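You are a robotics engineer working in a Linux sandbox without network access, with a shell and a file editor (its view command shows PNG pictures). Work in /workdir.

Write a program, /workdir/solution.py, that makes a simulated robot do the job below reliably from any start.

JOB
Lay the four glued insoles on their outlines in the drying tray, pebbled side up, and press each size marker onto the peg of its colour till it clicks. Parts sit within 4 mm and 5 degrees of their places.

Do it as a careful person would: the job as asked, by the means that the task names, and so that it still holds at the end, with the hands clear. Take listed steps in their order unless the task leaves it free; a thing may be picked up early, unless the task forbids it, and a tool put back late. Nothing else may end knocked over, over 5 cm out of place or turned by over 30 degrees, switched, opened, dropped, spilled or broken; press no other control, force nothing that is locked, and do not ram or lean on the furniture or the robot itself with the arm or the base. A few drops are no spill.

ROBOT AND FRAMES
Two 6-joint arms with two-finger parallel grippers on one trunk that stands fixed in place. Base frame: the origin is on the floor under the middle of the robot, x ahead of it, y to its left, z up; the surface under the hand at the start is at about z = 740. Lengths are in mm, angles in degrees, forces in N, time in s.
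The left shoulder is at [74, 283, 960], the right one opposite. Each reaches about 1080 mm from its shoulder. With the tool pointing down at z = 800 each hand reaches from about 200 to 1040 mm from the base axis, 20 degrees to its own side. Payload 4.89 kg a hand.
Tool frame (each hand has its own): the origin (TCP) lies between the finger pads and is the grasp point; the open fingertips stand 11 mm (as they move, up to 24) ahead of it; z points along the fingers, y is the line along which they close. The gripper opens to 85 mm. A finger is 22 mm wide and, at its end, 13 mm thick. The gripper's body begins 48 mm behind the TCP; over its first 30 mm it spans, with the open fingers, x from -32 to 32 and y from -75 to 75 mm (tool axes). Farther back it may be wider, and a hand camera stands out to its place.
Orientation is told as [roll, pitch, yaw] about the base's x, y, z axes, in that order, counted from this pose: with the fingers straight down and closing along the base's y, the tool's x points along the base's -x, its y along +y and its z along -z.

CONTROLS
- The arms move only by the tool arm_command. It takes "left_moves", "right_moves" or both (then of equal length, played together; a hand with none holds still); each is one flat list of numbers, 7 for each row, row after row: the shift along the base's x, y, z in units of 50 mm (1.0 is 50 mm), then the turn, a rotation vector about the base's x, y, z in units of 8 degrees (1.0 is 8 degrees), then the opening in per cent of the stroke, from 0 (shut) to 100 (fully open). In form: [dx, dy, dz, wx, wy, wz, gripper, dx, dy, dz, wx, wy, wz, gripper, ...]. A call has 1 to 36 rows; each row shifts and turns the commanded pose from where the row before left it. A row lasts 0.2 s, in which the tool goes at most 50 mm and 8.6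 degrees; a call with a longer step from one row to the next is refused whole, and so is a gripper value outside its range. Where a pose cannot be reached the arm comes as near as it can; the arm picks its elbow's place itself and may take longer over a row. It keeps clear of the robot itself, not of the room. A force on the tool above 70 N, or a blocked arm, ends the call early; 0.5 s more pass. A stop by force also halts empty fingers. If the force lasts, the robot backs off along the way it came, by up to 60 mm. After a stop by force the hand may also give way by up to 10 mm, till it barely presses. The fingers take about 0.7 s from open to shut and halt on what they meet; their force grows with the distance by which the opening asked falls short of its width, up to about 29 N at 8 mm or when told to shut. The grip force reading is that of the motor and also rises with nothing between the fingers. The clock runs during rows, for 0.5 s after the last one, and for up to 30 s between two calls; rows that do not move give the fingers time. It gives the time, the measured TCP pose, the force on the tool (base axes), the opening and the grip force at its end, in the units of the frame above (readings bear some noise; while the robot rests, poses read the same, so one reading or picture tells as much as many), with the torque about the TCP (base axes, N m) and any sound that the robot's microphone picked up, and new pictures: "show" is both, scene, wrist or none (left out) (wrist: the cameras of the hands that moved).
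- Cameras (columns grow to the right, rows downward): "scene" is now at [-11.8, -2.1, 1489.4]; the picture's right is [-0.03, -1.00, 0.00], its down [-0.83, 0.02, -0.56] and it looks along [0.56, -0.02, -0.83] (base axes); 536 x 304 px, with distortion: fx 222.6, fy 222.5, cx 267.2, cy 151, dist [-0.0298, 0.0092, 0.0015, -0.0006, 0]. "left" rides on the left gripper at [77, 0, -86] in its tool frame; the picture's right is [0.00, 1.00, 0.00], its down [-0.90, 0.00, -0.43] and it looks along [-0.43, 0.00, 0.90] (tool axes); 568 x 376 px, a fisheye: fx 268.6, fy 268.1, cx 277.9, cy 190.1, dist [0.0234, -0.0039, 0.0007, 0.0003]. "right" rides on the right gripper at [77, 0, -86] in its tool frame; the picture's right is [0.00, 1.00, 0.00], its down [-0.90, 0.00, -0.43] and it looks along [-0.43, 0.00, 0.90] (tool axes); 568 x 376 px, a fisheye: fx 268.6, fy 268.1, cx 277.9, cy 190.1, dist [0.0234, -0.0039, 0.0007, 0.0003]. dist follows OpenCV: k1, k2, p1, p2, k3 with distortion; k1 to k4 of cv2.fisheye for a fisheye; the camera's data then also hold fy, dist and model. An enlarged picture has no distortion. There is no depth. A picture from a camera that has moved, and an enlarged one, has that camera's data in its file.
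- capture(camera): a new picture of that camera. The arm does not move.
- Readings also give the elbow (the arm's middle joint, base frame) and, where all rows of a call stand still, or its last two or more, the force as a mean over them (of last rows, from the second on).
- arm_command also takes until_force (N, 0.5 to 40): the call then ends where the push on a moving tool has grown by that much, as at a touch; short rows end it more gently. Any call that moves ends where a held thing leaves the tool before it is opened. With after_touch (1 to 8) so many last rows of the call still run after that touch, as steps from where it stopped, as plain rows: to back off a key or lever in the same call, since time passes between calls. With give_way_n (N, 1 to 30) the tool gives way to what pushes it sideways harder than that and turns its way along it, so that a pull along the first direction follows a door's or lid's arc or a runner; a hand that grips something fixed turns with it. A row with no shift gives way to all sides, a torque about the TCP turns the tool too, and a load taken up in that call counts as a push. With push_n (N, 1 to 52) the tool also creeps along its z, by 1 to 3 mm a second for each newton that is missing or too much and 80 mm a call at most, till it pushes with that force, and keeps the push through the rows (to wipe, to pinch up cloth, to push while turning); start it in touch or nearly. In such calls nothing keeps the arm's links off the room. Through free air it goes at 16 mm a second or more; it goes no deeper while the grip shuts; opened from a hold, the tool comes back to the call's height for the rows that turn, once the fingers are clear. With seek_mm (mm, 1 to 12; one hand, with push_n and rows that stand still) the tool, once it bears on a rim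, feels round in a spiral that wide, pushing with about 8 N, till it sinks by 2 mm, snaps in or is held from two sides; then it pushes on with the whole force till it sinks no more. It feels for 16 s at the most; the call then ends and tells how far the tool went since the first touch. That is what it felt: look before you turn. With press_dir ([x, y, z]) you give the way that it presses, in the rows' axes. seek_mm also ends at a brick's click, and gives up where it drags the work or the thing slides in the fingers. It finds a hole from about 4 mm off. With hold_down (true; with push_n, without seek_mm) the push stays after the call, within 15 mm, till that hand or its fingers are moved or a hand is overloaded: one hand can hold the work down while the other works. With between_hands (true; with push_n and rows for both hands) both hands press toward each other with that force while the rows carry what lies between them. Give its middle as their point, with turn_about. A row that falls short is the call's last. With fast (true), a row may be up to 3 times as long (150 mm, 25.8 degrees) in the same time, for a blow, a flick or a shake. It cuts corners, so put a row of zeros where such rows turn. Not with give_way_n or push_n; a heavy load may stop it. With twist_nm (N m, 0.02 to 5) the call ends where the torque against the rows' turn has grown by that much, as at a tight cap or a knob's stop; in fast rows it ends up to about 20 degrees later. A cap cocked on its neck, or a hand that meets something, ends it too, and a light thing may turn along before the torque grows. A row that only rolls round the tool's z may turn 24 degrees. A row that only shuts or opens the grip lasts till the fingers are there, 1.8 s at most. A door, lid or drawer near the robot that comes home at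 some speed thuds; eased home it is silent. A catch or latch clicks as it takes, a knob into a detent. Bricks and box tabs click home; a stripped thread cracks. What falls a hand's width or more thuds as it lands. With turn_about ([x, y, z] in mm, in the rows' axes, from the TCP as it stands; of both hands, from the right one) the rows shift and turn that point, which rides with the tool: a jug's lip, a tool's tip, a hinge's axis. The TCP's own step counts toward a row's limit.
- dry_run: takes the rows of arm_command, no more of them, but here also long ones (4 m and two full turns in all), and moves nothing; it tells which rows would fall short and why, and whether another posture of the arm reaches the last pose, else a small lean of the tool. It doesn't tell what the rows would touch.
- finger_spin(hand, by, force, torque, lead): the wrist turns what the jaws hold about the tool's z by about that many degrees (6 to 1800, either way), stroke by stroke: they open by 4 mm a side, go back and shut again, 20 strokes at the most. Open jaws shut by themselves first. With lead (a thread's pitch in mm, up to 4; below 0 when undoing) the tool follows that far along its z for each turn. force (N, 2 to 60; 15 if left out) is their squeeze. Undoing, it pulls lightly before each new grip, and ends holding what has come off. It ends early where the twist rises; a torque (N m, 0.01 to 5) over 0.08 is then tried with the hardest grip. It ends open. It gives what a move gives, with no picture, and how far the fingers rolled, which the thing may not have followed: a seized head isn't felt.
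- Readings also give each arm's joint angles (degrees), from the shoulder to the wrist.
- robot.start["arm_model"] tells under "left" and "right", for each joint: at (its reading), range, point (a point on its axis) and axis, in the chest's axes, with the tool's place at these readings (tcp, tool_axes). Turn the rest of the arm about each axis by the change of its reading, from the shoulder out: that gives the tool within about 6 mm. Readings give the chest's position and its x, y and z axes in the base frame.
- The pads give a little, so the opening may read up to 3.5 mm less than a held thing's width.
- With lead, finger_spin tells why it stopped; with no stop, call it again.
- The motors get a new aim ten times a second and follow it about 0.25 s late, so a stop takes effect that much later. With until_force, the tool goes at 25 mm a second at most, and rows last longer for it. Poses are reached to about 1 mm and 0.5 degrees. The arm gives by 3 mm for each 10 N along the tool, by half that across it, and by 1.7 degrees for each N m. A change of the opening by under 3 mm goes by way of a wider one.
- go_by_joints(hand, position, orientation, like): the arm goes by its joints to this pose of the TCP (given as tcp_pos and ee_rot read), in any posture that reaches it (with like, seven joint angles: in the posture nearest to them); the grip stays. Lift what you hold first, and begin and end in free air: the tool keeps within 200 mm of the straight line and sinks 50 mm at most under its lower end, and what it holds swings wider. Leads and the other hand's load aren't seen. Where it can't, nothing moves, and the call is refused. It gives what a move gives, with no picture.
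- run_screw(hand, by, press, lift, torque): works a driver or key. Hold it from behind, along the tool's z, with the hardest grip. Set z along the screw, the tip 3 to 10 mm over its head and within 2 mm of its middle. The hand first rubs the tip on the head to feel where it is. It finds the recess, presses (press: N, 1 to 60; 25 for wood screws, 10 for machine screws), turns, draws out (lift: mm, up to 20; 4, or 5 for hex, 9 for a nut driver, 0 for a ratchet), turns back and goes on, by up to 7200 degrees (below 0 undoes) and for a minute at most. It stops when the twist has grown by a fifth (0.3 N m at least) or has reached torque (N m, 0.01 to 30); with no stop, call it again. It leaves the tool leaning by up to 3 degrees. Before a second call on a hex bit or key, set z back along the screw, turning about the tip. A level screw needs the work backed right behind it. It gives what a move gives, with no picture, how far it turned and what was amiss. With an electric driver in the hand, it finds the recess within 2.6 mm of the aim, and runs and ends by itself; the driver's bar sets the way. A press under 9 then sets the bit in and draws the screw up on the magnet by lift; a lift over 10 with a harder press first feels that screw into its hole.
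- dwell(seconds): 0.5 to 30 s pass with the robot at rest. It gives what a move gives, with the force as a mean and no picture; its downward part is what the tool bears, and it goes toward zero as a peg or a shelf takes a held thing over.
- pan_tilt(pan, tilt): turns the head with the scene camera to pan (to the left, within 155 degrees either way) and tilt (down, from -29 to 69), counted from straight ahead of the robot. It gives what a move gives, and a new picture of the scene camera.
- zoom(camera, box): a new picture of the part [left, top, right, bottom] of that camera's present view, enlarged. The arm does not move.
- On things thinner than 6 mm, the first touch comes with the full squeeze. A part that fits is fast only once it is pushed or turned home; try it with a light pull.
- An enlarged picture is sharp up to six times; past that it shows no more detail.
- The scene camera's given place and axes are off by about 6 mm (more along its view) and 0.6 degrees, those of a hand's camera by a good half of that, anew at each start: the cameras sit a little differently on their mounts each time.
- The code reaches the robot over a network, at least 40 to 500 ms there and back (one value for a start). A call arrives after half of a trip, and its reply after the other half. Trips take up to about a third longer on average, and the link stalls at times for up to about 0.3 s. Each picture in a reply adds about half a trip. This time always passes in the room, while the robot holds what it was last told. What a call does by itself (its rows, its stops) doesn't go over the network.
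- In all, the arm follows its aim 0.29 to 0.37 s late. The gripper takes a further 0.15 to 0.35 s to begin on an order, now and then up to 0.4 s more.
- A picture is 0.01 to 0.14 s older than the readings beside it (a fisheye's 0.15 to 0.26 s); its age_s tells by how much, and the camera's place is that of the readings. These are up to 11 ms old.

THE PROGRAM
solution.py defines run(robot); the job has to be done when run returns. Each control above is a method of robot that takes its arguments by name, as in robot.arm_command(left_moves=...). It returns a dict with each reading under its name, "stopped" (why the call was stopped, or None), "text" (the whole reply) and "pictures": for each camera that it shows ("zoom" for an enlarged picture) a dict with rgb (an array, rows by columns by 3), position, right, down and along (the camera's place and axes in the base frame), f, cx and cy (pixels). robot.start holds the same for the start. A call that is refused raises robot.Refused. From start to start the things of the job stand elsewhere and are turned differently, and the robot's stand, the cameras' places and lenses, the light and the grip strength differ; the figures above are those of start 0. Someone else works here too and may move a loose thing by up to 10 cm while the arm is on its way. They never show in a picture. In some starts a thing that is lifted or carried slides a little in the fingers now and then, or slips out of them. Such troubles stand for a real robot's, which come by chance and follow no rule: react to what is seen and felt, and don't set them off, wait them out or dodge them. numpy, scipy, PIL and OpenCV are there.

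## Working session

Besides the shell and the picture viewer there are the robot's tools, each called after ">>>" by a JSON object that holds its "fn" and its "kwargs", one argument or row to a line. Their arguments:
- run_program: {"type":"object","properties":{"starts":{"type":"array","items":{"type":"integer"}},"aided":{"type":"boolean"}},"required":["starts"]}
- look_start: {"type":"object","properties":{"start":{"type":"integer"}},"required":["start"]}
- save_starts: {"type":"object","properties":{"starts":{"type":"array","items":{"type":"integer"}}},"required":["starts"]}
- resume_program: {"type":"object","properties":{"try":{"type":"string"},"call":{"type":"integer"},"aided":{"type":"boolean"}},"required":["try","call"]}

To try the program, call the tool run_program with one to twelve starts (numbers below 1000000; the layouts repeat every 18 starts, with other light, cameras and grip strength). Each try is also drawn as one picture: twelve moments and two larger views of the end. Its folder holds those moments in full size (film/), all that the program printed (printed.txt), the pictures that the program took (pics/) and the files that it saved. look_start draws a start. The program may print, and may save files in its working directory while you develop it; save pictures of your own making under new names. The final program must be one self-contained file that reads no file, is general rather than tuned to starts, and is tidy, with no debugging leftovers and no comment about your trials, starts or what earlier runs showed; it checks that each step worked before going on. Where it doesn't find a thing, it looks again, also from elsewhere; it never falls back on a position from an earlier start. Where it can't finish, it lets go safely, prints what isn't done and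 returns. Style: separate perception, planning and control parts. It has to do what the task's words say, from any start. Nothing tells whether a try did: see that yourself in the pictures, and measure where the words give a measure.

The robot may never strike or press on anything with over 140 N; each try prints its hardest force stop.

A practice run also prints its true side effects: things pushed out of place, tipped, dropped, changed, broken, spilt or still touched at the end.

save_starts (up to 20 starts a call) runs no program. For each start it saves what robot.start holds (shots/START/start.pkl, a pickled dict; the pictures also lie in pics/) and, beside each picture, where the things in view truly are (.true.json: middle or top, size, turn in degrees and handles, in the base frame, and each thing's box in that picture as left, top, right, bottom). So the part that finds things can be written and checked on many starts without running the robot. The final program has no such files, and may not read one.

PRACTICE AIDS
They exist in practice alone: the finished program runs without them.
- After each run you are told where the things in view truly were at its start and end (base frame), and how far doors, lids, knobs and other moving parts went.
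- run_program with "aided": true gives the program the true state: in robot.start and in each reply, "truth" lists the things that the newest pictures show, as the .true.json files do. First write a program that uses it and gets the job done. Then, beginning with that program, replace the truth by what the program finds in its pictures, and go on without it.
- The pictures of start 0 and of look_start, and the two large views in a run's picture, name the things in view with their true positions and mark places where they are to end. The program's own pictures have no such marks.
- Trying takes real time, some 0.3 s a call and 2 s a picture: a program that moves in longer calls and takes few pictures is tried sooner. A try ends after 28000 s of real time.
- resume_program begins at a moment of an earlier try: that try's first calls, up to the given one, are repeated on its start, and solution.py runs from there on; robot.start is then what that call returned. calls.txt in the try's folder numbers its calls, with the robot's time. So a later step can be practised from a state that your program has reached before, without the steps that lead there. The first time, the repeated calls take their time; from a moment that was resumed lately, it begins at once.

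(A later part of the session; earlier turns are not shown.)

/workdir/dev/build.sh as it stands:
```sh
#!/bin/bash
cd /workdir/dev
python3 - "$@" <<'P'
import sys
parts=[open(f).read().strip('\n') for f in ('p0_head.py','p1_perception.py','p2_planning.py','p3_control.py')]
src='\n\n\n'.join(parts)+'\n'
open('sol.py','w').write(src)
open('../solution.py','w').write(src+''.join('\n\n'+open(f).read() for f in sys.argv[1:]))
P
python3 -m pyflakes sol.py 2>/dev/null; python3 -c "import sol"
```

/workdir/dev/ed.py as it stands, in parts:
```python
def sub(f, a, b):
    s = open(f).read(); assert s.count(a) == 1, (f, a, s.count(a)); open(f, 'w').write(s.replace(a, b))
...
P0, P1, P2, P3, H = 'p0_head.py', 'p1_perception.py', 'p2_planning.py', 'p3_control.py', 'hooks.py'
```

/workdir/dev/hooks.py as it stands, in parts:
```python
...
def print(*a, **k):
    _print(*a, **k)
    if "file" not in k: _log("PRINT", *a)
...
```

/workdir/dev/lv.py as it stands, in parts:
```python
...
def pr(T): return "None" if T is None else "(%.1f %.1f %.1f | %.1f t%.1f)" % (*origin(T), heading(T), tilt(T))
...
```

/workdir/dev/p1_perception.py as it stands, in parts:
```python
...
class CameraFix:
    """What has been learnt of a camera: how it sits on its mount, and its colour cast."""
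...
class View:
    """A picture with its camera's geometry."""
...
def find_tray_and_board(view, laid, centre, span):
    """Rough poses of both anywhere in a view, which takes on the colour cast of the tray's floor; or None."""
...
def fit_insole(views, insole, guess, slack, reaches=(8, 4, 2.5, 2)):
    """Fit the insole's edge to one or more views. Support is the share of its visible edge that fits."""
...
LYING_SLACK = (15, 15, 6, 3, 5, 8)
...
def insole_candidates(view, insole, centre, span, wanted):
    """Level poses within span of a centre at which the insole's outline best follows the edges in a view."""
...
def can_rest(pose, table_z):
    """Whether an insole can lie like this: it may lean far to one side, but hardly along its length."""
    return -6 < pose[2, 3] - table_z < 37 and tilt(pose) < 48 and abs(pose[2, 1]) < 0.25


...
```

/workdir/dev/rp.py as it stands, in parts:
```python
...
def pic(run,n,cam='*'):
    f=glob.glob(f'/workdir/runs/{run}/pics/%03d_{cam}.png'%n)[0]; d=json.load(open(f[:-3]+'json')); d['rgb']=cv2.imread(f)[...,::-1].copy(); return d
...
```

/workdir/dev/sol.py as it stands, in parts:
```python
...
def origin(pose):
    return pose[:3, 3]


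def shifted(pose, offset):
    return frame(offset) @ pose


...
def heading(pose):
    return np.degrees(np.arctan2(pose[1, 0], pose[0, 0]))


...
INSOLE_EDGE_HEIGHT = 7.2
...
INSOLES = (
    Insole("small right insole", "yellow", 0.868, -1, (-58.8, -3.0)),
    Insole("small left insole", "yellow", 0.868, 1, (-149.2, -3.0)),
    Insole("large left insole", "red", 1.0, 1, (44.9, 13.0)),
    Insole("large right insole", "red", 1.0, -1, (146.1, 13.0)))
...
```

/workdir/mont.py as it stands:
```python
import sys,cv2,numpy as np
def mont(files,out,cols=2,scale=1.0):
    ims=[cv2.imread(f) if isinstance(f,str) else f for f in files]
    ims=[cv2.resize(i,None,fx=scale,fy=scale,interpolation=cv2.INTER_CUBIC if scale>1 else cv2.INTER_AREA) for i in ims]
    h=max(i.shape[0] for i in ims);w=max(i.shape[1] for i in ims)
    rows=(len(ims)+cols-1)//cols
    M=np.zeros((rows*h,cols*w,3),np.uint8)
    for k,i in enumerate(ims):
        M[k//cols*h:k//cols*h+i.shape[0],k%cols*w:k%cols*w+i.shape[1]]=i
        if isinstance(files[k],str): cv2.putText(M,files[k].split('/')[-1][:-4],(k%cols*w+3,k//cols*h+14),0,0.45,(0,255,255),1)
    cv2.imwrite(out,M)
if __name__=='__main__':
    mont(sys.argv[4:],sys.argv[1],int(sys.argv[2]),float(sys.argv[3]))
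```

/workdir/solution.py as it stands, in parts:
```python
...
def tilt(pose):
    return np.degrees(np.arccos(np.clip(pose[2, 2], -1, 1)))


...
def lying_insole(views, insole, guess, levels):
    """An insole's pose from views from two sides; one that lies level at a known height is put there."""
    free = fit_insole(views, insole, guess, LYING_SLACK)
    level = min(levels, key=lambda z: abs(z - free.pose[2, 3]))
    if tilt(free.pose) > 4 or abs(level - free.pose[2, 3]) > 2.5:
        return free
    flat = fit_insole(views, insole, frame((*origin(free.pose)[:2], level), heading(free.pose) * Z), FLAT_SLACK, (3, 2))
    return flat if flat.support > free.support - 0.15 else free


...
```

```bash
cd /workdir; sed -n 1330,1680p solution.py
```

```text
    def moves(self, poses):
        rows = [(*(origin(end) - origin(start)) / 50, *turn_between(start, end) / 8, 100 * self.asked_opening / STROKE)
                for start, end in zip([self.commanded] + poses, poses)]
        return {f"{self.name}_moves": [float(value) for row in rows for value in row]}

    def play(self, poses, **options):
        """Run poses as rows. Readings carry the joints' backlash, so they only nudge the commanded pose."""
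        self.reading = self.robot.arm_command(**self.moves(poses), **options)
        self.listen()
        on_course = not self.reading["stopped"] and is_near(self.pose, poses[-1], 3, 1.5)
        self.commanded = blended(poses[-1], self.pose, 0.2 if on_course else 1)
        return self.reading["stopped"]

    def can_follow(self, goals):
        poses = []
        for start, end in zip([self.commanded] + goals, goals):
            sweep = list(chain(*self.arm.sweep(start, end, FREE_STEP)))
            poses += sweep[::-len(sweep) // 8][::-1]
        return "fall short" not in self.robot.dry_run(**self.moves(poses))["text"]

    def move(self, goal, step=FREE_STEP, pivot=(0, 0, 0)):
        for leg in self.arm.sweep(self.commanded, goal, step, pivot):
            stopped = self.play(leg + leg[-1:])
            if stopped:
                raise Setback(f"a move was cut short: {stopped}")
        if not is_near(self.pose, goal, 6, 3):
            raise Setback(f"the {self.name} hand did not arrive")

    def rise(self, z, step=FREE_STEP):
        if self.pose[2, 3] < z - 12:
            self.move(at_height(self.commanded, z), step)

    def travel(self, goal, floor):
        """Go to a pose, crossing the table no lower than the floor."""
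        self.rise(floor)
        self.move(at_height(goal, max(goal[2, 3], floor)))
        if goal[2, 3] < floor - 1:
            self.move(goal, CARRY_STEP)

    def feel(self, goal, force):
        """Go slowly toward a pose close by; tells whether a force stopped the hand."""
        rows = min(int(norm(origin(goal) - origin(self.commanded)) / 3) + 1, 36)
        poses = [blended(self.commanded, goal, (row + 1) / rows) for row in range(rows)]
        return bool(self.play(poses, until_force=force))

    def seek_down(self, force):
        self.play([self.commanded] * 3, push_n=force, seek_mm=5, press_dir=[0, 0, -1])
        self.commanded = self.pose

    def set_opening(self, opening):
        self.asked_opening = min(opening, STROKE)
        self.play([self.commanded])

    def park(self, table_z):
        if not is_near(self.pose, self.arm.rest_pose(), 20, 10):
            self.travel(self.arm.rest_pose(), table_z + TRAVEL_HEIGHT)

    def look(self):
        view = View(self.robot.capture(camera=self.name)["pictures"][self.name], self.fix)
        for block in gripper_blocks(self.read("opening")):
            view.hide(mapped(self.pose, block))
        return view

    def look_closely(self, point):
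        """An enlarged picture of what lies round a point."""
        middle = self.lens.project(point, self.pose @ self.camera_in_tool @ self.fix.mount)
        corner = np.clip(middle - 60, 0, np.array(self.lens.clear.shape[::-1]) - 120)
        box = [int(value) for value in (*corner, *(corner + 120))]
        return View(self.robot.zoom(camera=self.name, box=box)["pictures"]["zoom"], self.fix)


class Observer:
    """Takes the cameras to where they see things, and keeps the workplace up to date."""

    def __init__(self, robot, hands, place):
        self.robot, self.hands, self.place = robot, hands, place
        self.head_fix = CameraFix()
        self.tray_is_exact = False

    # ---- Head camera ----

    def survey(self):
        """Find the tray, the board and the loose parts roughly. A hidden part keeps its place by the board."""
        for hand in self.hands:
            hand.park(self.place.table_z)
        wide = self.find_furniture()
        wanted = [part for part in INSOLES + MARKERS if part not in self.place.done]
        for area in (self.place.board, self.place.tray):
            if wanted:
                box = wide.box_round(mapped(area, lifted(rectangle(BOARD_HALF[0] + 130, BOARD_HALF[1] + 110))))
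                view = View(self.robot.zoom(camera="scene", box=box)["pictures"]["zoom"], self.head_fix)
                wanted = [part for part in wanted if not self.search(view, area, part)]

    def find_furniture(self):
        ahead = np.array([520, 0, self.place.table_z])
        for pan, down in (self.robot.start["head pan, tilt"], (0, 55), (-25, 55), (20, 55), (0, 42), (0, 68)):
            view = View(self.robot.pan_tilt(pan=pan, tilt=down)["pictures"]["scene"], self.head_fix)
            found = find_tray_and_board(view, self.place.laid(), ahead, (280, 600))
            if found:
                self.place.tray, self.head_fix.cast, self.tray_is_exact = found[0], view.cast, False
                self.place.move_board(found[1])
                return view
        raise Setback("the tray and the board are not in sight")

    def search(self, view, area, part):
        """Look for a part on and round the board or the tray; tells whether it was found."""
        if part in INSOLES:
            fit = find_insole(view, part, origin(area), (250, 310), self.place.table_z)
            poses = [fit.pose] if fit and fit.support > 0.78 else []
        else:
            poses = [frame(spot) for spot in self.spots_of(part, view, origin(area), (250, 310))]
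        if poses:
            self.place.loose[part] = poses[0]
        return bool(poses)

    def unprinted(self, view, marker):
        return without_prints(view, marker.colour, self.place.tray, self.place.laid())

    def spots_of(self, marker, view, centre, span):
        centre = np.array([*centre[:2], self.place.table_z + 15])
        return marker_spots(self.unprinted(view, marker), marker.colour, centre, span)

    # ---- Hand cameras ----

    def engage(self, hand):
        """Make a hand ready for work: the other one out of its way, its camera calibrated, the tray measured."""
        for other in self.hands:
            if other is not hand:
                other.park(self.place.table_z)
        if not hand.fix.calibrated:
            self.calibrate(hand)
        if not self.tray_is_exact and not any(self.view_tray(hand, turn, 130) for turn in (0, 70, -70)):
            raise Setback("the tray is not in sight")
        return hand

    def hand_for(self, point):
        """The hand that is best placed to look at a point."""
        def cost(hand):
            pose = hand.arm.viewpoint(point, hand.arm.azimuth(point), 100)
            return np.inf if pose is None else norm(lean_and_yaw(pose)[0]) + 8 * hand.reluctance

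        hand = min(self.hands, key=cost)
        if np.isinf(cost(hand)):
            raise Setback("it lies out of reach")
        return self.engage(hand)

    def aim(self, hand, target, yaw, distance, lean=(0, 0, 0)):
        """Take a hand's camera to a viewpoint; tells whether it could."""
        pose = hand.arm.viewpoint(target, yaw, distance, lean)
        if pose is None or not hand.can_follow([pose]):
            return False
        hand.travel(pose, min(pose[2, 3], self.place.table_z + TRAVEL_HEIGHT))
        return True

    def view_tray(self, hand, turn, distance, lean=0):
        """Measure the tray from a viewpoint over it; gives the sighting, or None."""
        toward_arm = lifted((hand.arm.base - origin(self.place.tray))[:2])
        target = origin(self.place.tray) + unit(toward_arm) * np.clip(norm(toward_arm) - 650, -60, 140)
        if not self.aim(hand, target, hand.arm.azimuth(target) + turn, distance, lean * X):
            return None
        view = hand.look()
        if not hand.fix.calibrated:
            hand.fix.cast = view.cast = floor_cast(view, self.place.tray)
        found = find_tray(view, self.place.laid(), self.place.tray)
        if found:
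            self.place.tray, self.tray_is_exact = found[0], hand.fix.calibrated
        return found and found[1]

    def calibrate(self, hand):
        """Learn how a hand's camera sits on its mount by viewing the tray's dots from all round."""
        for _ in range(3):
            sightings = [self.view_tray(hand, *viewpoint) for viewpoint in CALIBRATION_VIEWS]
            sightings = [sighting for sighting in sightings if sighting]
            if len(sightings) >= 4:
                mount, tray, misfit = solve_mount(sightings, self.place.tray)
                if misfit < 0.4:
                    hand.fix.mount, hand.fix.calibrated, hand.reluctance = mount, True, 0.0
                    self.place.tray, self.tray_is_exact = tray, True
                    return
        hand.reluctance += 20
        raise Setback(f"the {hand.name} camera could not be calibrated")

    def note_tray(self, view):
        """Renew the tray's pose from a view; tells whether the view shows it."""
        found = find_tray(view, self.place.laid(), self.place.tray)
        if found:
            self.place.tray = found[0]
        return bool(found)

    def look_at_tray(self, hand):
        """A view that shows the tray, from where the hand is or else from higher up."""
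        for _ in range(3):
            view = hand.look()
            if self.note_tray(view):
                return view
            hand.rise(hand.pose[2, 3] + 35, CLOSE_STEP)
        raise Setback("the tray is not where it was")

    def note_surroundings(self, view, point):
        """Renew the poses of the board and the tray where they lie next to a point."""
        def is_next_to(pose):
            return (np.abs(mapped(inverse(pose), point)[:2]) < np.add(BOARD_HALF, 60)).all()

        board = find_board(view, self.place.board) if is_next_to(self.place.board) else None
        if board is not None:
            self.place.move_board(board)
        if is_next_to(self.place.tray):
            self.note_tray(view)

    def last_seen(self, part):
        """Where to look for a part; one that the head camera missed is searched for from above."""
        for area in (self.place.board, self.place.tray):
            for x in (0, -120, 120):
                if self.place.pose_of(part) is None:
                    target = mapped(area, x * X)
                    hand = self.hand_for(target)
                    if self.aim(hand, target, 0, 220):
                        self.search(hand.look(), area, part)
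        if self.place.pose_of(part) is None:
            raise Setback("it is not in sight")
        return self.place.pose_of(part)

    def lose(self, part):
        del self.place.loose[part]
        raise Setback("it is not where it was")

    def inspect_insole(self, insole):
        """Measure an insole's pose from two sides."""
        place, views = self.place, []
        hand = self.hand_for(origin(self.last_seen(insole)))
        for side in (-1, 1, 0):
            pose = place.loose[insole]
            azimuth = hand.arm.azimuth(origin(pose))
            yaw = azimuth + (heading(pose) + 180 - azimuth) % 180 - 90
            target = mapped(frame(origin(pose), yaw * Z), (-15, 65 * side, 0))
            if len(views) == 2 or not self.aim(hand, target, yaw, 115):
                continue
            view = hand.look()
            if not views:
                self.note_surroundings(view, origin(pose))
            fit = fit_insole([view], insole, place.loose[insole], LYING_SLACK)
            if fit.support < 0.75:
                fit, views = find_insole(view, insole, origin(pose), 150, place.table_z), []
            if not fit or fit.support < 0.6:
                self.lose(insole)
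            place.loose[insole] = fit.pose
            views.append(view)
        if not views or not self.measure_insole(views, insole):
            raise Setback("its pose is unclear")
        pose = place.loose[insole]
        for view in views:
            view.hide(mapped(pose, insole.body()))
        for other in INSOLES:
            if other is not insole and other in place.loose and norm(origin(place.loose[other]) - origin(pose)) < 130:
                self.measure_insole(views, other)
        return pose

    def measure_insole(self, views, insole):
        """Renew an insole's pose from several views; tells whether they bear it out."""
        guess = self.place.loose[insole]
        fit = lying_insole(views, insole, guess, self.place.insole_levels(origin(guess)))
        if fit.support > 0.7:
            self.place.loose[insole] = fit.pose
        return fit.support > 0.7

    def inspect_marker(self, marker):
        """Measure a marker's pose from three sides."""
        place = self.place
        hand = self.hand_for(origin(self.last_seen(marker)))
        spot = origin(place.loose[marker])
        for _ in range(3):
            if not self.aim(hand, spot, hand.arm.azimuth(spot), 110):
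                raise Setback("it lies out of reach")
            view = hand.look()
            self.note_surroundings(view, spot)
            spots = self.spots_of(marker, view, spot, 130)
            if not spots:
                self.lose(marker)
            aimed, spot = spot, min(spots, key=lambda other: norm(other - spot))
            if norm(spot - aimed) < 30:
                break
        sightings = [self.sight_marker(hand, marker, spot, hand.arm.azimuth(spot) + turn) for turn in (0, 110, -110)]
        sightings = [sighting for sighting in sightings if sighting]
        if len(sightings) < 2:
            raise Setback("it is not seen from two sides")
        pose = marker_axis(sightings, spot)
        for yaw, lean in hand.arm.end_views(pose):
            if all(abs(sighting.facing(pose)) < 0.55 for sighting in sightings):
                sightings += filter(None, [self.sight_marker(hand, marker, origin(pose), yaw, lean)])
        pose, error = resolve_marker(sightings, pose)
        if error > 1.2:
            raise Setback("its pose is unclear")
        place.loose[marker] = pose

    def silhouette(self, hand, marker, spot):
        return MarkerSighting(self.unprinted(hand.look_closely(spot), marker), marker.colour, spot)

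    def sight_marker(self, hand, marker, spot, yaw, lean=(0, 0, 0)):
        if self.aim(hand, spot, yaw, 85, lean):
            sighting = self.silhouette(hand, marker, spot)
            return sighting if sighting.found else None
        return None

    def check_marker(self, marker):
        """Whether a marker sits on its peg."""
        peg = origin(marker.seat(self.place.tray))
        hand = self.hand_for(peg)
        for turn in (0, 90, -90):
            if self.aim(hand, peg, hand.arm.azimuth(peg) + turn, 75):
                self.look_at_tray(hand)
                if shows_mounted(hand.look_closely(origin(marker.seat(self.place.tray))), marker, self.place.tray):
                    return True
        return False


@dataclass
class Load:
    """A part in a hand: its pose in the tool's frame, and the tool's way from where the part can be set down."""
    hand: Hand
    grasp: Grasp
    held: np.ndarray
    trail: list

    @property
    def pose(self):
        return self.hand.pose @ self.held

    def is_held(self):
        return -self.grasp.play < self.hand.read("opening") - self.grasp.width < 5

    def check(self):
        if not self.is_held():
            raise Setback("it is not held in the fingers")

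    def carry(self, goal, step):
        tool = goal @ inverse(self.held)
        self.hand.move(tool, step, origin(self.held))
        self.trail.append(tool)
        self.check()

    def lift(self, z):
        self.carry(at_height(self.pose, max(z, self.pose[2, 3] + 25)), CLOSE_STEP)

    def lower(self, goal, force):
        self.hand.feel(goal @ inverse(self.held), force)

    def put_back(self):
        hand = self.hand
        height = max(pose[2, 3] for pose in (hand.commanded, *self.trail))
        for pose in (hand.commanded, *self.trail[::-1]):
```

```bash
cd /workdir; sed -n 1680,1967p solution.py
```

```text
        for pose in (hand.commanded, *self.trail[::-1]):
            if not is_near(at_height(pose, height), hand.commanded, 3, 2):
                hand.move(at_height(pose, height), CARRY_STEP)
        hand.feel(shifted(self.trail[0], -3 * Z), 2.5)


class Job:
    def __init__(self, robot):
        self.robot = robot
        self.place = Workplace()
        self.hands = [Hand(robot, "right"), Hand(robot, "left")]
        self.observer = Observer(robot, self.hands, self.place)
        self.load = None

    def carry_out(self):
        self.attempt("survey", self.observer.survey)
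        self.place.orient_board()
        for _ in range(3):
            for part in self.place.work_order():
                if part not in self.place.done:
                    self.attempt(part.name, self.lay_insole if part in INSOLES else self.mount_marker, part)
            for part in INSOLES + MARKERS:
                self.attempt(f"check of the {part.name}", self.review, part)
            if not self.undone():
                return

    def undone(self):
        return [part.name for part in INSOLES + MARKERS if part not in self.place.done]

    def attempt(self, title, step, *arguments):
        """Run a step; after a setback get clear, look round again and repeat it."""
        for turn in range(ATTEMPTS):
            try:
                if turn:
                    self.get_clear()
                    self.observer.survey()
                return step(*arguments)
            except (Setback, self.robot.Refused) as trouble:
                print(f"{title}: {trouble}")
        raise Setback(f"{title} did not work")

    def get_clear(self):
        """Set down what is held, and lift the hands off the work."""
        if self.load:
            try:
                if self.load.is_held():
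                    self.load.put_back()
            except (Setback, self.robot.Refused) as trouble:
                print(f"setting a part down: {trouble}")
            self.let_go()
        for hand in self.hands:
            hand.rise(self.place.table_z + TRAVEL_HEIGHT, CLOSE_STEP)

    def choose(self, planner, part):
        """The best transfer for a part that an arm can follow, and its hand."""
        for plan in planner([(hand.reluctance, hand.arm) for hand in self.hands], self.place, part):
            hand = self.observer.engage(next(hand for hand in self.hands if hand.arm is plan.arm))
            if hand.can_follow([shifted(plan.pick, 50 * Z), plan.pick, shifted(plan.place, 50 * Z), plan.place]):
                return hand, plan
        self.place.shunned.clear()
        raise Setback("no grasp is free and in reach")

    def pick_up(self, hand, plan, part, look_again):
        """Hover over a part, see that it still lies there, and shut the fingers on it."""
        place, pose, grasp = self.place, self.place.loose[part], plan.grasp
        hover = mapped(pose, part.body())[:, 2].max() + 12 - mapped(plan.pick, tip_reach(grasp.opening) * Z)[2]
        hand.set_opening(grasp.opening)
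        hand.travel(shifted(plan.pick, hover * Z), place.table_z + TRAVEL_HEIGHT)
        place.shun(plan.pick, grasp.opening)
        seen = look_again(pose)
        if seen is None or not is_near(seen, pose, 4, 4):
            raise Setback("it is not seen where it was")
        pick = seen @ grasp.tool
        if not is_near(seen, pose, 1, 1):
            hand.move(shifted(pick, hover * Z), CLOSE_STEP)
        if hand.feel(pick, 3) and hand.pose[2, 3] > pick[2, 3] + 2.5:
            place.shun(hand.pose, grasp.opening)
            raise Setback("a finger met something on the way down")
        held = inverse(hand.pose) @ seen
        self.load = Load(hand, grasp, shifted(held, (inverse(grasp.tool)[1, 3] - held[1, 3]) * Y), [pick])
        hand.set_opening(0)
        self.load.check()
        place.shunned.clear()
        del place.loose[part]
        return self.load

    def let_go(self):
        load, self.load = self.load, None
        load.hand.set_opening(load.grasp.width + RELEASE_GAP)
        load.hand.rise(self.place.table_z + TRAVEL_HEIGHT, CLOSE_STEP)

    # ---- Insoles ----

    def lay_insole(self, insole):
        self.review(insole)
        if insole in self.place.done:
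            return
        hand, plan = self.choose(insole_transfers, insole)

        def look_again(pose):
            fit = fit_insole([hand.look()], insole, pose, FLAT_SLACK)
            return fit.pose if fit.support > 0.7 else None

        load = self.pick_up(hand, plan, insole, look_again)
        load.lift(self.place.table_z + INSOLE_CARRY_HEIGHT)
        load.carry(at_height(insole.seat(self.place.tray), load.pose[2, 3]), CARRY_STEP)
        self.lower_insole(load, insole)
        self.place.loose[insole] = insole.seat(self.place.tray)
        self.let_go()
        self.confirm(insole)

    def align_insole(self, load, insole):
        """Bring a held insole just over its pins, going by one picture of both it and the tray."""
        hand, carry_z = load.hand, self.place.table_z + INSOLE_CARRY_HEIGHT
        for _ in range(6):
            fit = held_insole(self.observer.look_at_tray(hand), insole, load.pose)
            if fit.support < 0.6:
                raise Setback("it is not seen in the fingers")
            load.held = inverse(hand.pose) @ fit.pose
            hover = shifted(insole.seat(self.place.tray), TRAY_PIN_TOP * Z)
            if is_near(fit.pose, hover, 1.3, 0.7):
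                return
            if norm((origin(hover) - origin(fit.pose))[:2]) > 12:
                hand.rise(hand.pose[2, 3] + carry_z - fit.pose[2, 3], CLOSE_STEP)
                load.carry(at_height(hover, load.pose[2, 3]), CLOSE_STEP)
                continue
            load.carry(hover, CLOSE_STEP)
            if is_near(fit.pose, hover, 2.5, 1.2):
                return
        raise Setback("it could not be brought over its outline")

    def lower_insole(self, load, insole):
        for _ in range(4):
            self.align_insole(load, insole)
            hover, seat = load.pose, insole.seat(self.place.tray)
            load.lower(shifted(seat, -1.5 * Z), 2.5)
            if load.pose[2, 3] < seat[2, 3] + 5:
                return
            load.carry(shifted(hover, 8 * Z), CLOSE_STEP)
        raise Setback("it catches on the tray's pins")

    # ---- Markers ----

    def mount_marker(self, marker):
        place = self.place
        if place.pose_of(marker) is None or is_near(place.pose_of(marker), marker.seat(place.tray), 35, 180):
            self.review(marker)
        for _ in range(6):
            if marker not in place.done:
                self.move_marker(marker)
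        if marker not in place.done:
            raise Setback("it could not be stood upright within reach of its peg")
        if marker not in place.clicked:
            self.press_from_above(marker)

    def move_marker(self, marker):
        """Take a marker to its peg, or else set it down where a better grasp can be had."""
        self.observer.inspect_marker(marker)
        hand, plan = self.choose(marker_transfers, marker)

        def look_again(pose):
            return resting_marker(self.observer.silhouette(hand, marker, origin(pose)), pose)

        load = self.pick_up(hand, plan, marker, look_again)
        load.lift(self.place.table_z + MARKER_CARRY_HEIGHT)
        load.trail = [marker_refuge(self.place, hand.pose, load.held)]
        if plan.to_seat:
            self.press_on_peg(load, marker, inverse(marker.seat(self.place.tray)) @ plan.goal)
        else:
            self.stand_on_board(load, marker, plan.goal)

    def stand_on_board(self, load, marker, goal):
        over_goal = at_height(goal, load.pose[2, 3])
        load.carry(shifted(load.pose, origin(over_goal) - origin(load.pose)), CARRY_STEP)
        load.carry(over_goal, CARRY_STEP)
        load.carry(shifted(goal, 12 * Z), CLOSE_STEP)
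        load.lower(shifted(goal, -3 * Z), 2)
        self.place.loose[marker] = goal
        self.let_go()

    def press_on_peg(self, load, marker, spin):
        """Carry an upright marker to its peg, turned by spin about it, and click it home."""
        place, hand, start = self.place, load.hand, load.pose
        *route, halt = [np.array([*point[:2], start[2, 3]]) for point in marker_route(place, marker, origin(start))]
        for point in route:
            load.carry(shifted(start, point - origin(start)), CARRY_STEP)
        for _ in range(3):
            goal = marker.seat(place.tray) @ spin
            load.carry(shifted(goal, halt - origin(goal)), CARRY_STEP)
            held = held_marker(self.observer.silhouette(hand, marker, origin(load.pose)), hand.pose, load.held)
            if held is None:
                raise Setback("it has slid far in the fingers")
            load.held = held
            if self.push_home(load, self.align_marker(load, marker, spin)):
                break
            load.carry(at_height(load.pose, halt[2]), CLOSE_STEP)
        else:
            raise Setback("it does not go down on its peg")
        place.loose[marker] = marker.seat(place.tray)
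        self.let_go()
        if hand.clicked:
            place.clicked.add(marker)
        self.confirm(marker)

    def align_marker(self, load, marker, spin):
        """Bring a held marker just over its peg; gives the pose at which it will be home."""
        self.observer.look_at_tray(load.hand)
        for _ in range(3):
            aimed = marker.seat(self.place.tray) @ spin
            load.carry(at_height(aimed, load.pose[2, 3]), CARRY_STEP)
            self.observer.look_at_tray(load.hand)
            goal = marker.seat(self.place.tray) @ spin
            if is_near(goal, aimed, 3, 2):
                load.carry(shifted(goal, (PEG_TOP - PEG_SEAT + 4) * Z), CLOSE_STEP)
                return goal
        raise Setback("the tray does not stay in place")

    def push_home(self, load, goal):
        """Push a marker down its peg, feeling for the peg if it bears on it; tells whether it went down."""
        hand = load.hand

        def is_down():
            return hand.clicked or load.pose[2, 3] < goal[2, 3] + 4

        hand.clicked = False
        load.lower(shifted(goal, -5 * Z), 7)
        load.check()
        if not is_down():
            hand.seek_down(12)
        if is_down() and not hand.clicked:
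            hand.feel(shifted(hand.commanded, -9 * Z), CLICK_FORCE)
        return is_down()

    def press_from_above(self, marker):
        """Press with shut fingers on a marker that sits on its peg but was not heard to click."""
        hand = self.observer.hand_for(origin(marker.seat(self.place.tray)))
        top = mapped(marker.seat(self.place.tray), MARKER_HALF_HEIGHT * Z)
        pressing = hand.arm.viewpoint(top, hand.arm.azimuth(top), tip_reach(0))
        if pressing is None:
            raise Setback("its peg is out of reach")
        hand.set_opening(0)
        hand.travel(shifted(pressing, 12 * Z), self.place.table_z + TRAVEL_HEIGHT)
        hand.clicked = False
        for force in FIRM_FORCES:
            if not hand.clicked and not hand.feel(shifted(pressing, -15 * Z), force):
                raise Setback("the fingers did not meet it")
        hand.rise(self.place.table_z + TRAVEL_HEIGHT, CLOSE_STEP)
        hand.set_opening(STROKE / 2)
        self.place.clicked.add(marker)
        self.confirm(marker)

    # ---- Checks ----

    def review(self, part):
        """Look at a part and note whether it is in its place."""
        place = self.place
        if part in place.done:
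            place.loose[part] = place.pose_of(part)
            place.done.discard(part)
        if part in INSOLES:
            in_place = is_seated(part, self.observer.inspect_insole(part), place.tray)
        else:
            in_place = self.observer.check_marker(part)
        if in_place:
            place.done.add(part)
            place.loose.pop(part, None)
        else:
            place.clicked.discard(part)

    def confirm(self, part):
        self.review(part)
        if part not in self.place.done:
            raise Setback("it does not sit in its place")


def run(robot):
    job = Job(robot)
    try:
        job.carry_out()
    except Setback as trouble:
        print(f"Stopped: {trouble}.")
    try:
        job.get_clear()
        for hand in job.hands:
            hand.park(job.place.table_z)
    except (Setback, robot.Refused) as trouble:
        print(f"The hands could not be parked: {trouble}.")
    print("Not done: " + ", ".join(job.undone()) if job.undone() else "All insoles and markers are in their places.")
```

```bash
cd /workdir/dev; cat t_burn3.py; cat ed.py; cat t_head.py | head -60
```

```text
from rp import *
run='027_start176'; ims=[]
for n0 in (4,55,99):
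    w=View(pic(run,n0),CameraFix()); f=find_tray_and_board(w,[],np.array([520,0,740.]),(280,600)); print([pr(x) for x in f],w.cast)
    v=View(pic(run,n0+1),CameraFix()); v.cast=w.cast; im=bgr(v)
    for i in INSOLES:
        fit=find_insole(v,i,origin(f[1]),(250,310),740); print(i.name,fit and (pr(fit.pose),round(fit.support,2)))
    ims+=[cv2.resize(bgr(w),im.shape[1::-1]),im]
mont(ims[:2],'/workdir/pics/a.png',2)
def sub(f, a, b):
    s = open(f).read(); assert s.count(a) == 1, (f, a, s.count(a)); open(f, 'w').write(s.replace(a, b))
def between(f, a, b, new):
    s = open(f).read(); assert s.count(a) == 1, (f, a, s.count(a)); i = s.index(a); j = s.index(b, i) if b else len(s); open(f, 'w').write(s[:i] + new + s[j:])
P0, P1, P2, P3, H = 'p0_head.py', 'p1_perception.py', 'p2_planning.py', 'p3_control.py', 'hooks.py'
import pickle,sys,time,json,glob
from sol import *
np.set_printoptions(precision=1,suppress=True,linewidth=200)
for s in list(range(0,38,3))+[31,37]:
    st=pickle.load(open(f'../shots/{s}/start.pkl','rb'));T=json.load(open(glob.glob(f'../shots/{s}/pics/*scene*.true.json')[0]))['things']
    g=lambda n:[x for x in T if x['name']==n][0]
    t=time.time();view=View(st['pictures']['scene'],CameraFix());ahead=np.array([520,0,740])
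    tray=match_anywhere(view,TRAY_PATTERN,ahead+6*Z,(280,600));view.cast=floor_cast(view,tray.pose)
    board=match_anywhere(view,BOARD_PATTERN,ahead+8*Z,(280,600))
    print(s,'tray',(origin(tray.pose)-g('drying tray')['centre'])[:2],round(wrapped(heading(tray.pose)-g('drying tray')['yaw']),1),round(tray.agreement,2),'board',(origin(board.pose)-g('insole board')['centre'])[:2],round((heading(board.pose)-g('insole board')['yaw']+90)%180-90,1),round(board.agreement,2),np.round(view.cast*100),round(time.time()-t,1))
```

```bash
cd /workdir/dev; cat > t_burn4.py <<'E'
from rp import *
run='027_start176'
for n0 in (4,55,99):
    w=View(pic(run,n0),CameraFix()); f=find_tray_and_board(w,[],np.array([520,0,740.]),(280,600))
    v=View(pic(run,n0+1),CameraFix()); v.cast=w.cast
    for i in INSOLES:
        out=[]
        for pose in insole_candidates(v,i,np.array([*origin(f[1])[:2],769]),(250,310),10):
            fit=fit_insole([v],i,shifted(pose,-INSOLE_EDGE_HEIGHT*Z),LYING_SLACK)
            out.append((np.round(origin(pose)[:2]).astype(int).tolist(),int(heading(pose)),round(fit.support,2)))
        print(n0,i.name,out)
E
python3 t_burn4.py; cat rp.py
```

```text
4 small right insole [([523, -111], -91, np.float64(0.83)), ([514, 93], -96, np.float64(0.45)), ([505, 198], -87, np.float64(0.81)), ([502, -3], -87, np.float64(0.38)), ([535, 195], -84, np.float64(0.85)), ([502, 189], 84, np.float64(0.39)), ([508, -111], -91, np.float64(0.85)), ([487, -3], -87, np.float64(0.33)), ([535, -6], -96, np.float64(0.35)), ([538, -108], -87, np.float64(0.85))]
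4 small left insole [([514, 93], -91, np.float64(0.89)), ([505, -9], -87, np.float64(0.83)), ([499, 189], -91, np.float64(0.37)), ([526, -111], -87, np.float64(0.41)), ([535, -6], -91, np.float64(0.85)), ([544, 198], -80, np.float64(0.44)), ([529, 90], -96, np.float64(0.83)), ([499, 201], 100, np.float64(0.33)), ([499, 93], -87, np.float64(0.87)), ([502, 0], 100, np.float64(0.41))]
4 large left insole [([520, -9], -87, np.float64(0.83)), ([535, -9], -91, np.float64(0.81)), ([505, -9], -87, np.float64(0.81)), ([520, 198], -84, np.float64(0.44)), ([499, 105], 80, np.float64(0.31)), ([532, 93], -91, np.float64(0.5)), ([538, 195], -87, np.float64(0.35)), ([526, -15], 92, np.float64(0.27)), ([520, 198], 100, np.float64(0.45)), ([538, -114], -91, np.float64(0.27))]
4 large right insole [([520, 198], -87, np.float64(0.83)), ([520, -9], -91, np.float64(0.41)), ([535, 198], -87, np.float64(0.85)), ([505, 198], -91, np.float64(0.83)), ([538, -3], -87, np.float64(0.34)), ([532, 99], -87, np.float64(0.31)), ([508, -123], 100, np.float64(0.33)), ([523, -6], 84, np.float64(0.33)), ([505, -3], -91, np.float64(0.31)), ([544, -108], -87, np.float64(0.44))]
55 small right insole [([514, 93], -96, np.float64(0.46)), ([505, 198], -87, np.float64(0.8)), ([502, -3], -87, np.float64(0.38)), ([535, 195], -84, np.float64(0.88)), ([502, 189], 84, np.float64(0.36)), ([535, -6], -96, np.float64(0.36)), ([487, -3], -87, np.float64(0.33)), ([529, 96], -91, np.float64(0.39)), ([520, -3], -87, np.float64(0.35)), ([505, -12], 80, np.float64(0.29))]
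55 small left insole [([514, 93], -91, np.float64(0.88)), ([505, -9], -87, np.float64(0.79)), ([499, 189], -91, np.float64(0.37)), ([535, -6], -91, np.float64(0.84)), ([544, 198], -80, np.float64(0.42)), ([499, 201], 100, np.float64(0.31)), ([529, 90], -96, np.float64(0.89)), ([499, 93], -87, np.float64(0.87)), ([502, 0], 100, np.float64(0.35)), ([517, 87], 88, np.float64(0.4))]
55 large left insole [([520, -9], -87, np.float64(0.78)), ([535, -9], -91, np.float64(0.82)), ([520, 198], -84, np.float64(0.41)), ([505, -9], -87, np.float64(0.76)), ([499, 105], 80, np.float64(0.31)), ([535, 93], -91, np.float64(0.51)), ([538, 195], -87, np.float64(0.32)), ([520, 198], 100, np.float64(0.43)), ([526, -15], 92, np.float64(0.31)), ([550, -9], -91, np.float64(0.81))]
55 large right insole [([520, 198], -87, np.float64(0.78)), ([520, -9], -91, np.float64(0.36)), ([535, 201], -87, np.float64(0.81)), ([505, 198], -91, np.float64(0.8)), ([538, -3], -87, np.float64(0.33)), ([535, 102], -87, np.float64(0.31)), ([523, -6], 84, np.float64(0.33)), ([505, -3], -91, np.float64(0.33)), ([523, 6], -104, np.float64(0.4)), ([490, 198], -91, np.float64(0.75))]
99 small right insole [([514, 93], -96, np.float64(0.46)), ([505, 198], -87, np.float64(0.76)), ([502, -3], -87, np.float64(0.37)), ([535, 195], -84, np.float64(0.9)), ([502, 189], 84, np.float64(0.38)), ([487, -3], -87, np.float64(0.32)), ([535, -6], -96, np.float64(0.39)), ([529, 96], -91, np.float64(0.38)), ([520, -3], -87, np.float64(0.36)), ([505, -12], 80, np.float64(0.28))]
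99 small left insole [([514, 93], -91, np.float64(0.85)), ([505, -9], -87, np.float64(0.82)), ([499, 189], -91, np.float64(0.36)), ([535, -6], -91, np.float64(0.83)), ([544, 198], -80, np.float64(0.42)), ([529, 90], -96, np.float64(0.89)), ([499, 201], 100, np.float64(0.31)), ([499, 93], -91, np.float64(0.87)), ([502, 0], 100, np.float64(0.4)), ([517, 87], 88, np.float64(0.42))]
99 large left insole [([520, -9], -87, np.float64(0.8)), ([535, -9], -91, np.float64(0.79)), ([520, 198], -84, np.float64(0.44)), ([505, -9], -87, np.float64(0.78)), ([499, 105], 80, np.float64(0.3)), ([532, 93], -91, np.float64(0.52)), ([538, 195], -87, np.float64(0.35)), ([526, -15], 92, np.float64(0.28)), ([520, 198], 100, np.float64(0.43)), ([502, 192], -87, np.float64(0.26))]
99 large right insole [([520, 198], -87, np.float64(0.81)), ([520, -9], -91, np.float64(0.35)), ([505, 198], -91, np.float64(0.8)), ([535, 198], -84, np.float64(0.84)), ([538, -3], -87, np.float64(0.31)), ([535, 102], -87, np.float64(0.31)), ([523, -6], 84, np.float64(0.28)), ([523, 6], -104, np.float64(0.4)), ([505, -3], -91, np.float64(0.31)), ([490, 198], -91, np.float64(0.74))]
from lv import *
import json
def pic(run,n,cam='*'):
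    f=glob.glob(f'/workdir/runs/{run}/pics/%03d_{cam}.png'%n)[0]; d=json.load(open(f[:-3]+'json')); d['rgb']=cv2.imread(f)[...,::-1].copy(); return d
def handview(run,n,fix,opening):
    v=View(pic(run,n),fix)
    C=frame_of_axes((77,0,-86),(0,1,0),(-.9,0,-.43),(-.43,0,.9))
    for b in gripper_blocks(opening): v.hide(mapped(v.stated@inverse(C),b))
    return v
def calib(run,ns,tray):
    fix=CameraFix(); S=[]
    for n in ns:
        v=handview(run,n,fix,85); fix.cast=v.cast=floor_cast(v,tray); f=find_tray(v,[],tray)
        if f: tray=f[0]; S.append(f[1])
    fix.mount,tray,m=solve_mount(S,tray); return fix,tray,m
if __name__=='__main__':
    run='027_start176'; fix,tray,m=calib(run,(12,16,21,25,29),frame((531,-457,746),93*Z)); print(fix.cast,pr(tray),m)
    T=frame((530,-459,746),93*Z)
    for n,k in ((256,2),(259,2),(262,2),(334,3),(337,3),(94,0),(97,0)):
        v=handview(run,n,fix,66 if n>200 else 59); i=INSOLES[k]; f=fit_insole([v],i,i.seat(T),LYING_SLACK)
        out=[]
        for m in (-12,-3,-1.5,0,1.5,3):
            rgb,seen=v.sample(mapped(f.pose,lifted(i.outline(m),7.2))[None]); out.append((np.median(rgb[seen],0).astype(int).tolist(),np.percentile(blueness(v,rgb)[seen],[10,50]).round(2).tolist()))
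        print(n,pr(f.pose),round(f.support,2),out)
    for n in (341,342):
        v=View(pic(run,n),CameraFix()); v.cast=floor_cast(v,T); f=find_insole(v,INSOLES[3],origin(T),(250,310),740); print(n,v.cast,f and (pr(f.pose),f.support))
```

```bash
cd /workdir/dev; cat > t_burn4.py <<'E'
from rp import *
run='027_start176'
for n0 in (4,55):
    w=View(pic(run,n0),CameraFix()); f=find_tray_and_board(w,[],np.array([520,0,740.]),(280,600))
    v=View(pic(run,n0+1),CameraFix()); v.cast=w.cast
    for i in INSOLES:
        for pose in insole_candidates(v,i,np.array([*origin(f[1])[:2],769]),(250,310),4):
            fit=fit_insole([v],i,shifted(pose,-INSOLE_EDGE_HEIGHT*Z),LYING_SLACK)
            if fit.support>0.7: print(n0,i.name,pr(fit.pose),round(fit.support,2),can_rest(fit.pose,740), round(fit.pose[2,1],2))
E
python3 t_burn4.py; grep -n "def pr" -A4 lv.py
```

```text
4 small right insole (539.5 -111.9 741.5 | -90.7 t2.3) 0.83 True 0.02
4 small right insole (460.5 173.8 841.0 | -89.5 t7.9) 0.81 False 0.01
4 small left insole (517.3 93.4 760.8 | -92.1 t2.4) 0.89 True -0.02
4 small left insole (473.8 -9.9 823.9 | -88.3 t4.5) 0.83 False 0.07
4 large left insole (542.6 -7.5 731.1 | -88.3 t3.1) 0.83 False 0.05
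4 large left insole (545.6 -7.5 728.1 | -88.3 t4.1) 0.81 False 0.05
4 large left insole (543.3 -7.5 730.2 | -88.3 t3.2) 0.81 False 0.06
4 large right insole (525.0 200.1 755.6 | -89.2 t3.8) 0.83 True -0.0
4 large right insole (526.4 200.8 753.6 | -89.4 t5.4) 0.85 True 0.0
4 large right insole (526.4 200.8 753.4 | -89.3 t4.7) 0.83 True -0.0
55 small right insole (458.8 173.3 842.9 | -89.3 t7.5) 0.8 False -0.0
55 small right insole (463.8 174.4 838.2 | -89.1 t5.5) 0.88 False 0.02
55 small left insole (524.8 95.3 750.4 | -92.6 t4.5) 0.88 True 0.0
55 small left insole (475.0 -9.9 822.5 | -88.3 t4.4) 0.79 False 0.08
55 small left insole (475.8 -9.9 823.8 | -88.3 t2.5) 0.84 False 0.04
55 large left insole (544.2 -7.5 729.1 | -88.3 t3.4) 0.78 False 0.06
55 large left insole (545.7 -7.5 728.3 | -88.3 t3.7) 0.82 False 0.05
55 large left insole (544.1 -7.5 729.2 | -88.3 t3.3) 0.76 False 0.06
55 large right insole (524.2 200.1 756.3 | -89.0 t3.7) 0.78 True -0.01
55 large right insole (524.6 200.2 755.7 | -89.0 t3.6) 0.81 True -0.01
55 large right insole (523.6 199.8 757.0 | -88.9 t3.0) 0.8 True -0.01
6:def pr(T): return "None" if T is None else "(%.1f %.1f %.1f | %.1f t%.1f)" % (*origin(T), heading(T), tilt(T))
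7-def load(run):
8-    V={}
9-    for d in pickle.load(open(glob.glob(f'/workdir/runs/{run}*/views.pkl')[0],'rb')):
10-        pic=dict(d['pic'],rgb=cv2.imdecode(d['pic']['rgb'],1));v=View(pic,CameraFix(d['mount'],d['cast']))
```

```bash
cd /workdir/dev; python3 - <<'E'
from ed import *
sub(P1,"if tilt(free.pose) > 4 or abs(level - free.pose[2, 3]) > 2.5:","if tilt(free.pose) > 6.5 or abs(level - free.pose[2, 3]) > 3.5:")
E
./build.sh; cp ../solution.py clean_v3.py; awk 'length>120' ../solution.py | wc -l; diff clean_v2.py ../solution.py
```

```text
0
615a616
>     """How blue colours are. An insole is the lightest thing round it, so what is burnt out counts as blue."""
617c618,620
<     return np.clip(chroma[..., 1] - chroma[..., 0], -0.3, 0.36)
---
>     blue = chroma[..., 1] - chroma[..., 0]
>     burnt = np.clip((rgb[..., 1:].mean(-1) - 228) / 24, 0, 1)
>     return np.clip(blue + burnt * np.maximum(0.3 - blue, 0), -0.3, 0.36)
677c680
<     if tilt(free.pose) > 4 or abs(level - free.pose[2, 3]) > 2.5:
---
>     if tilt(free.pose) > 6.5 or abs(level - free.pose[2, 3]) > 3.5:
```

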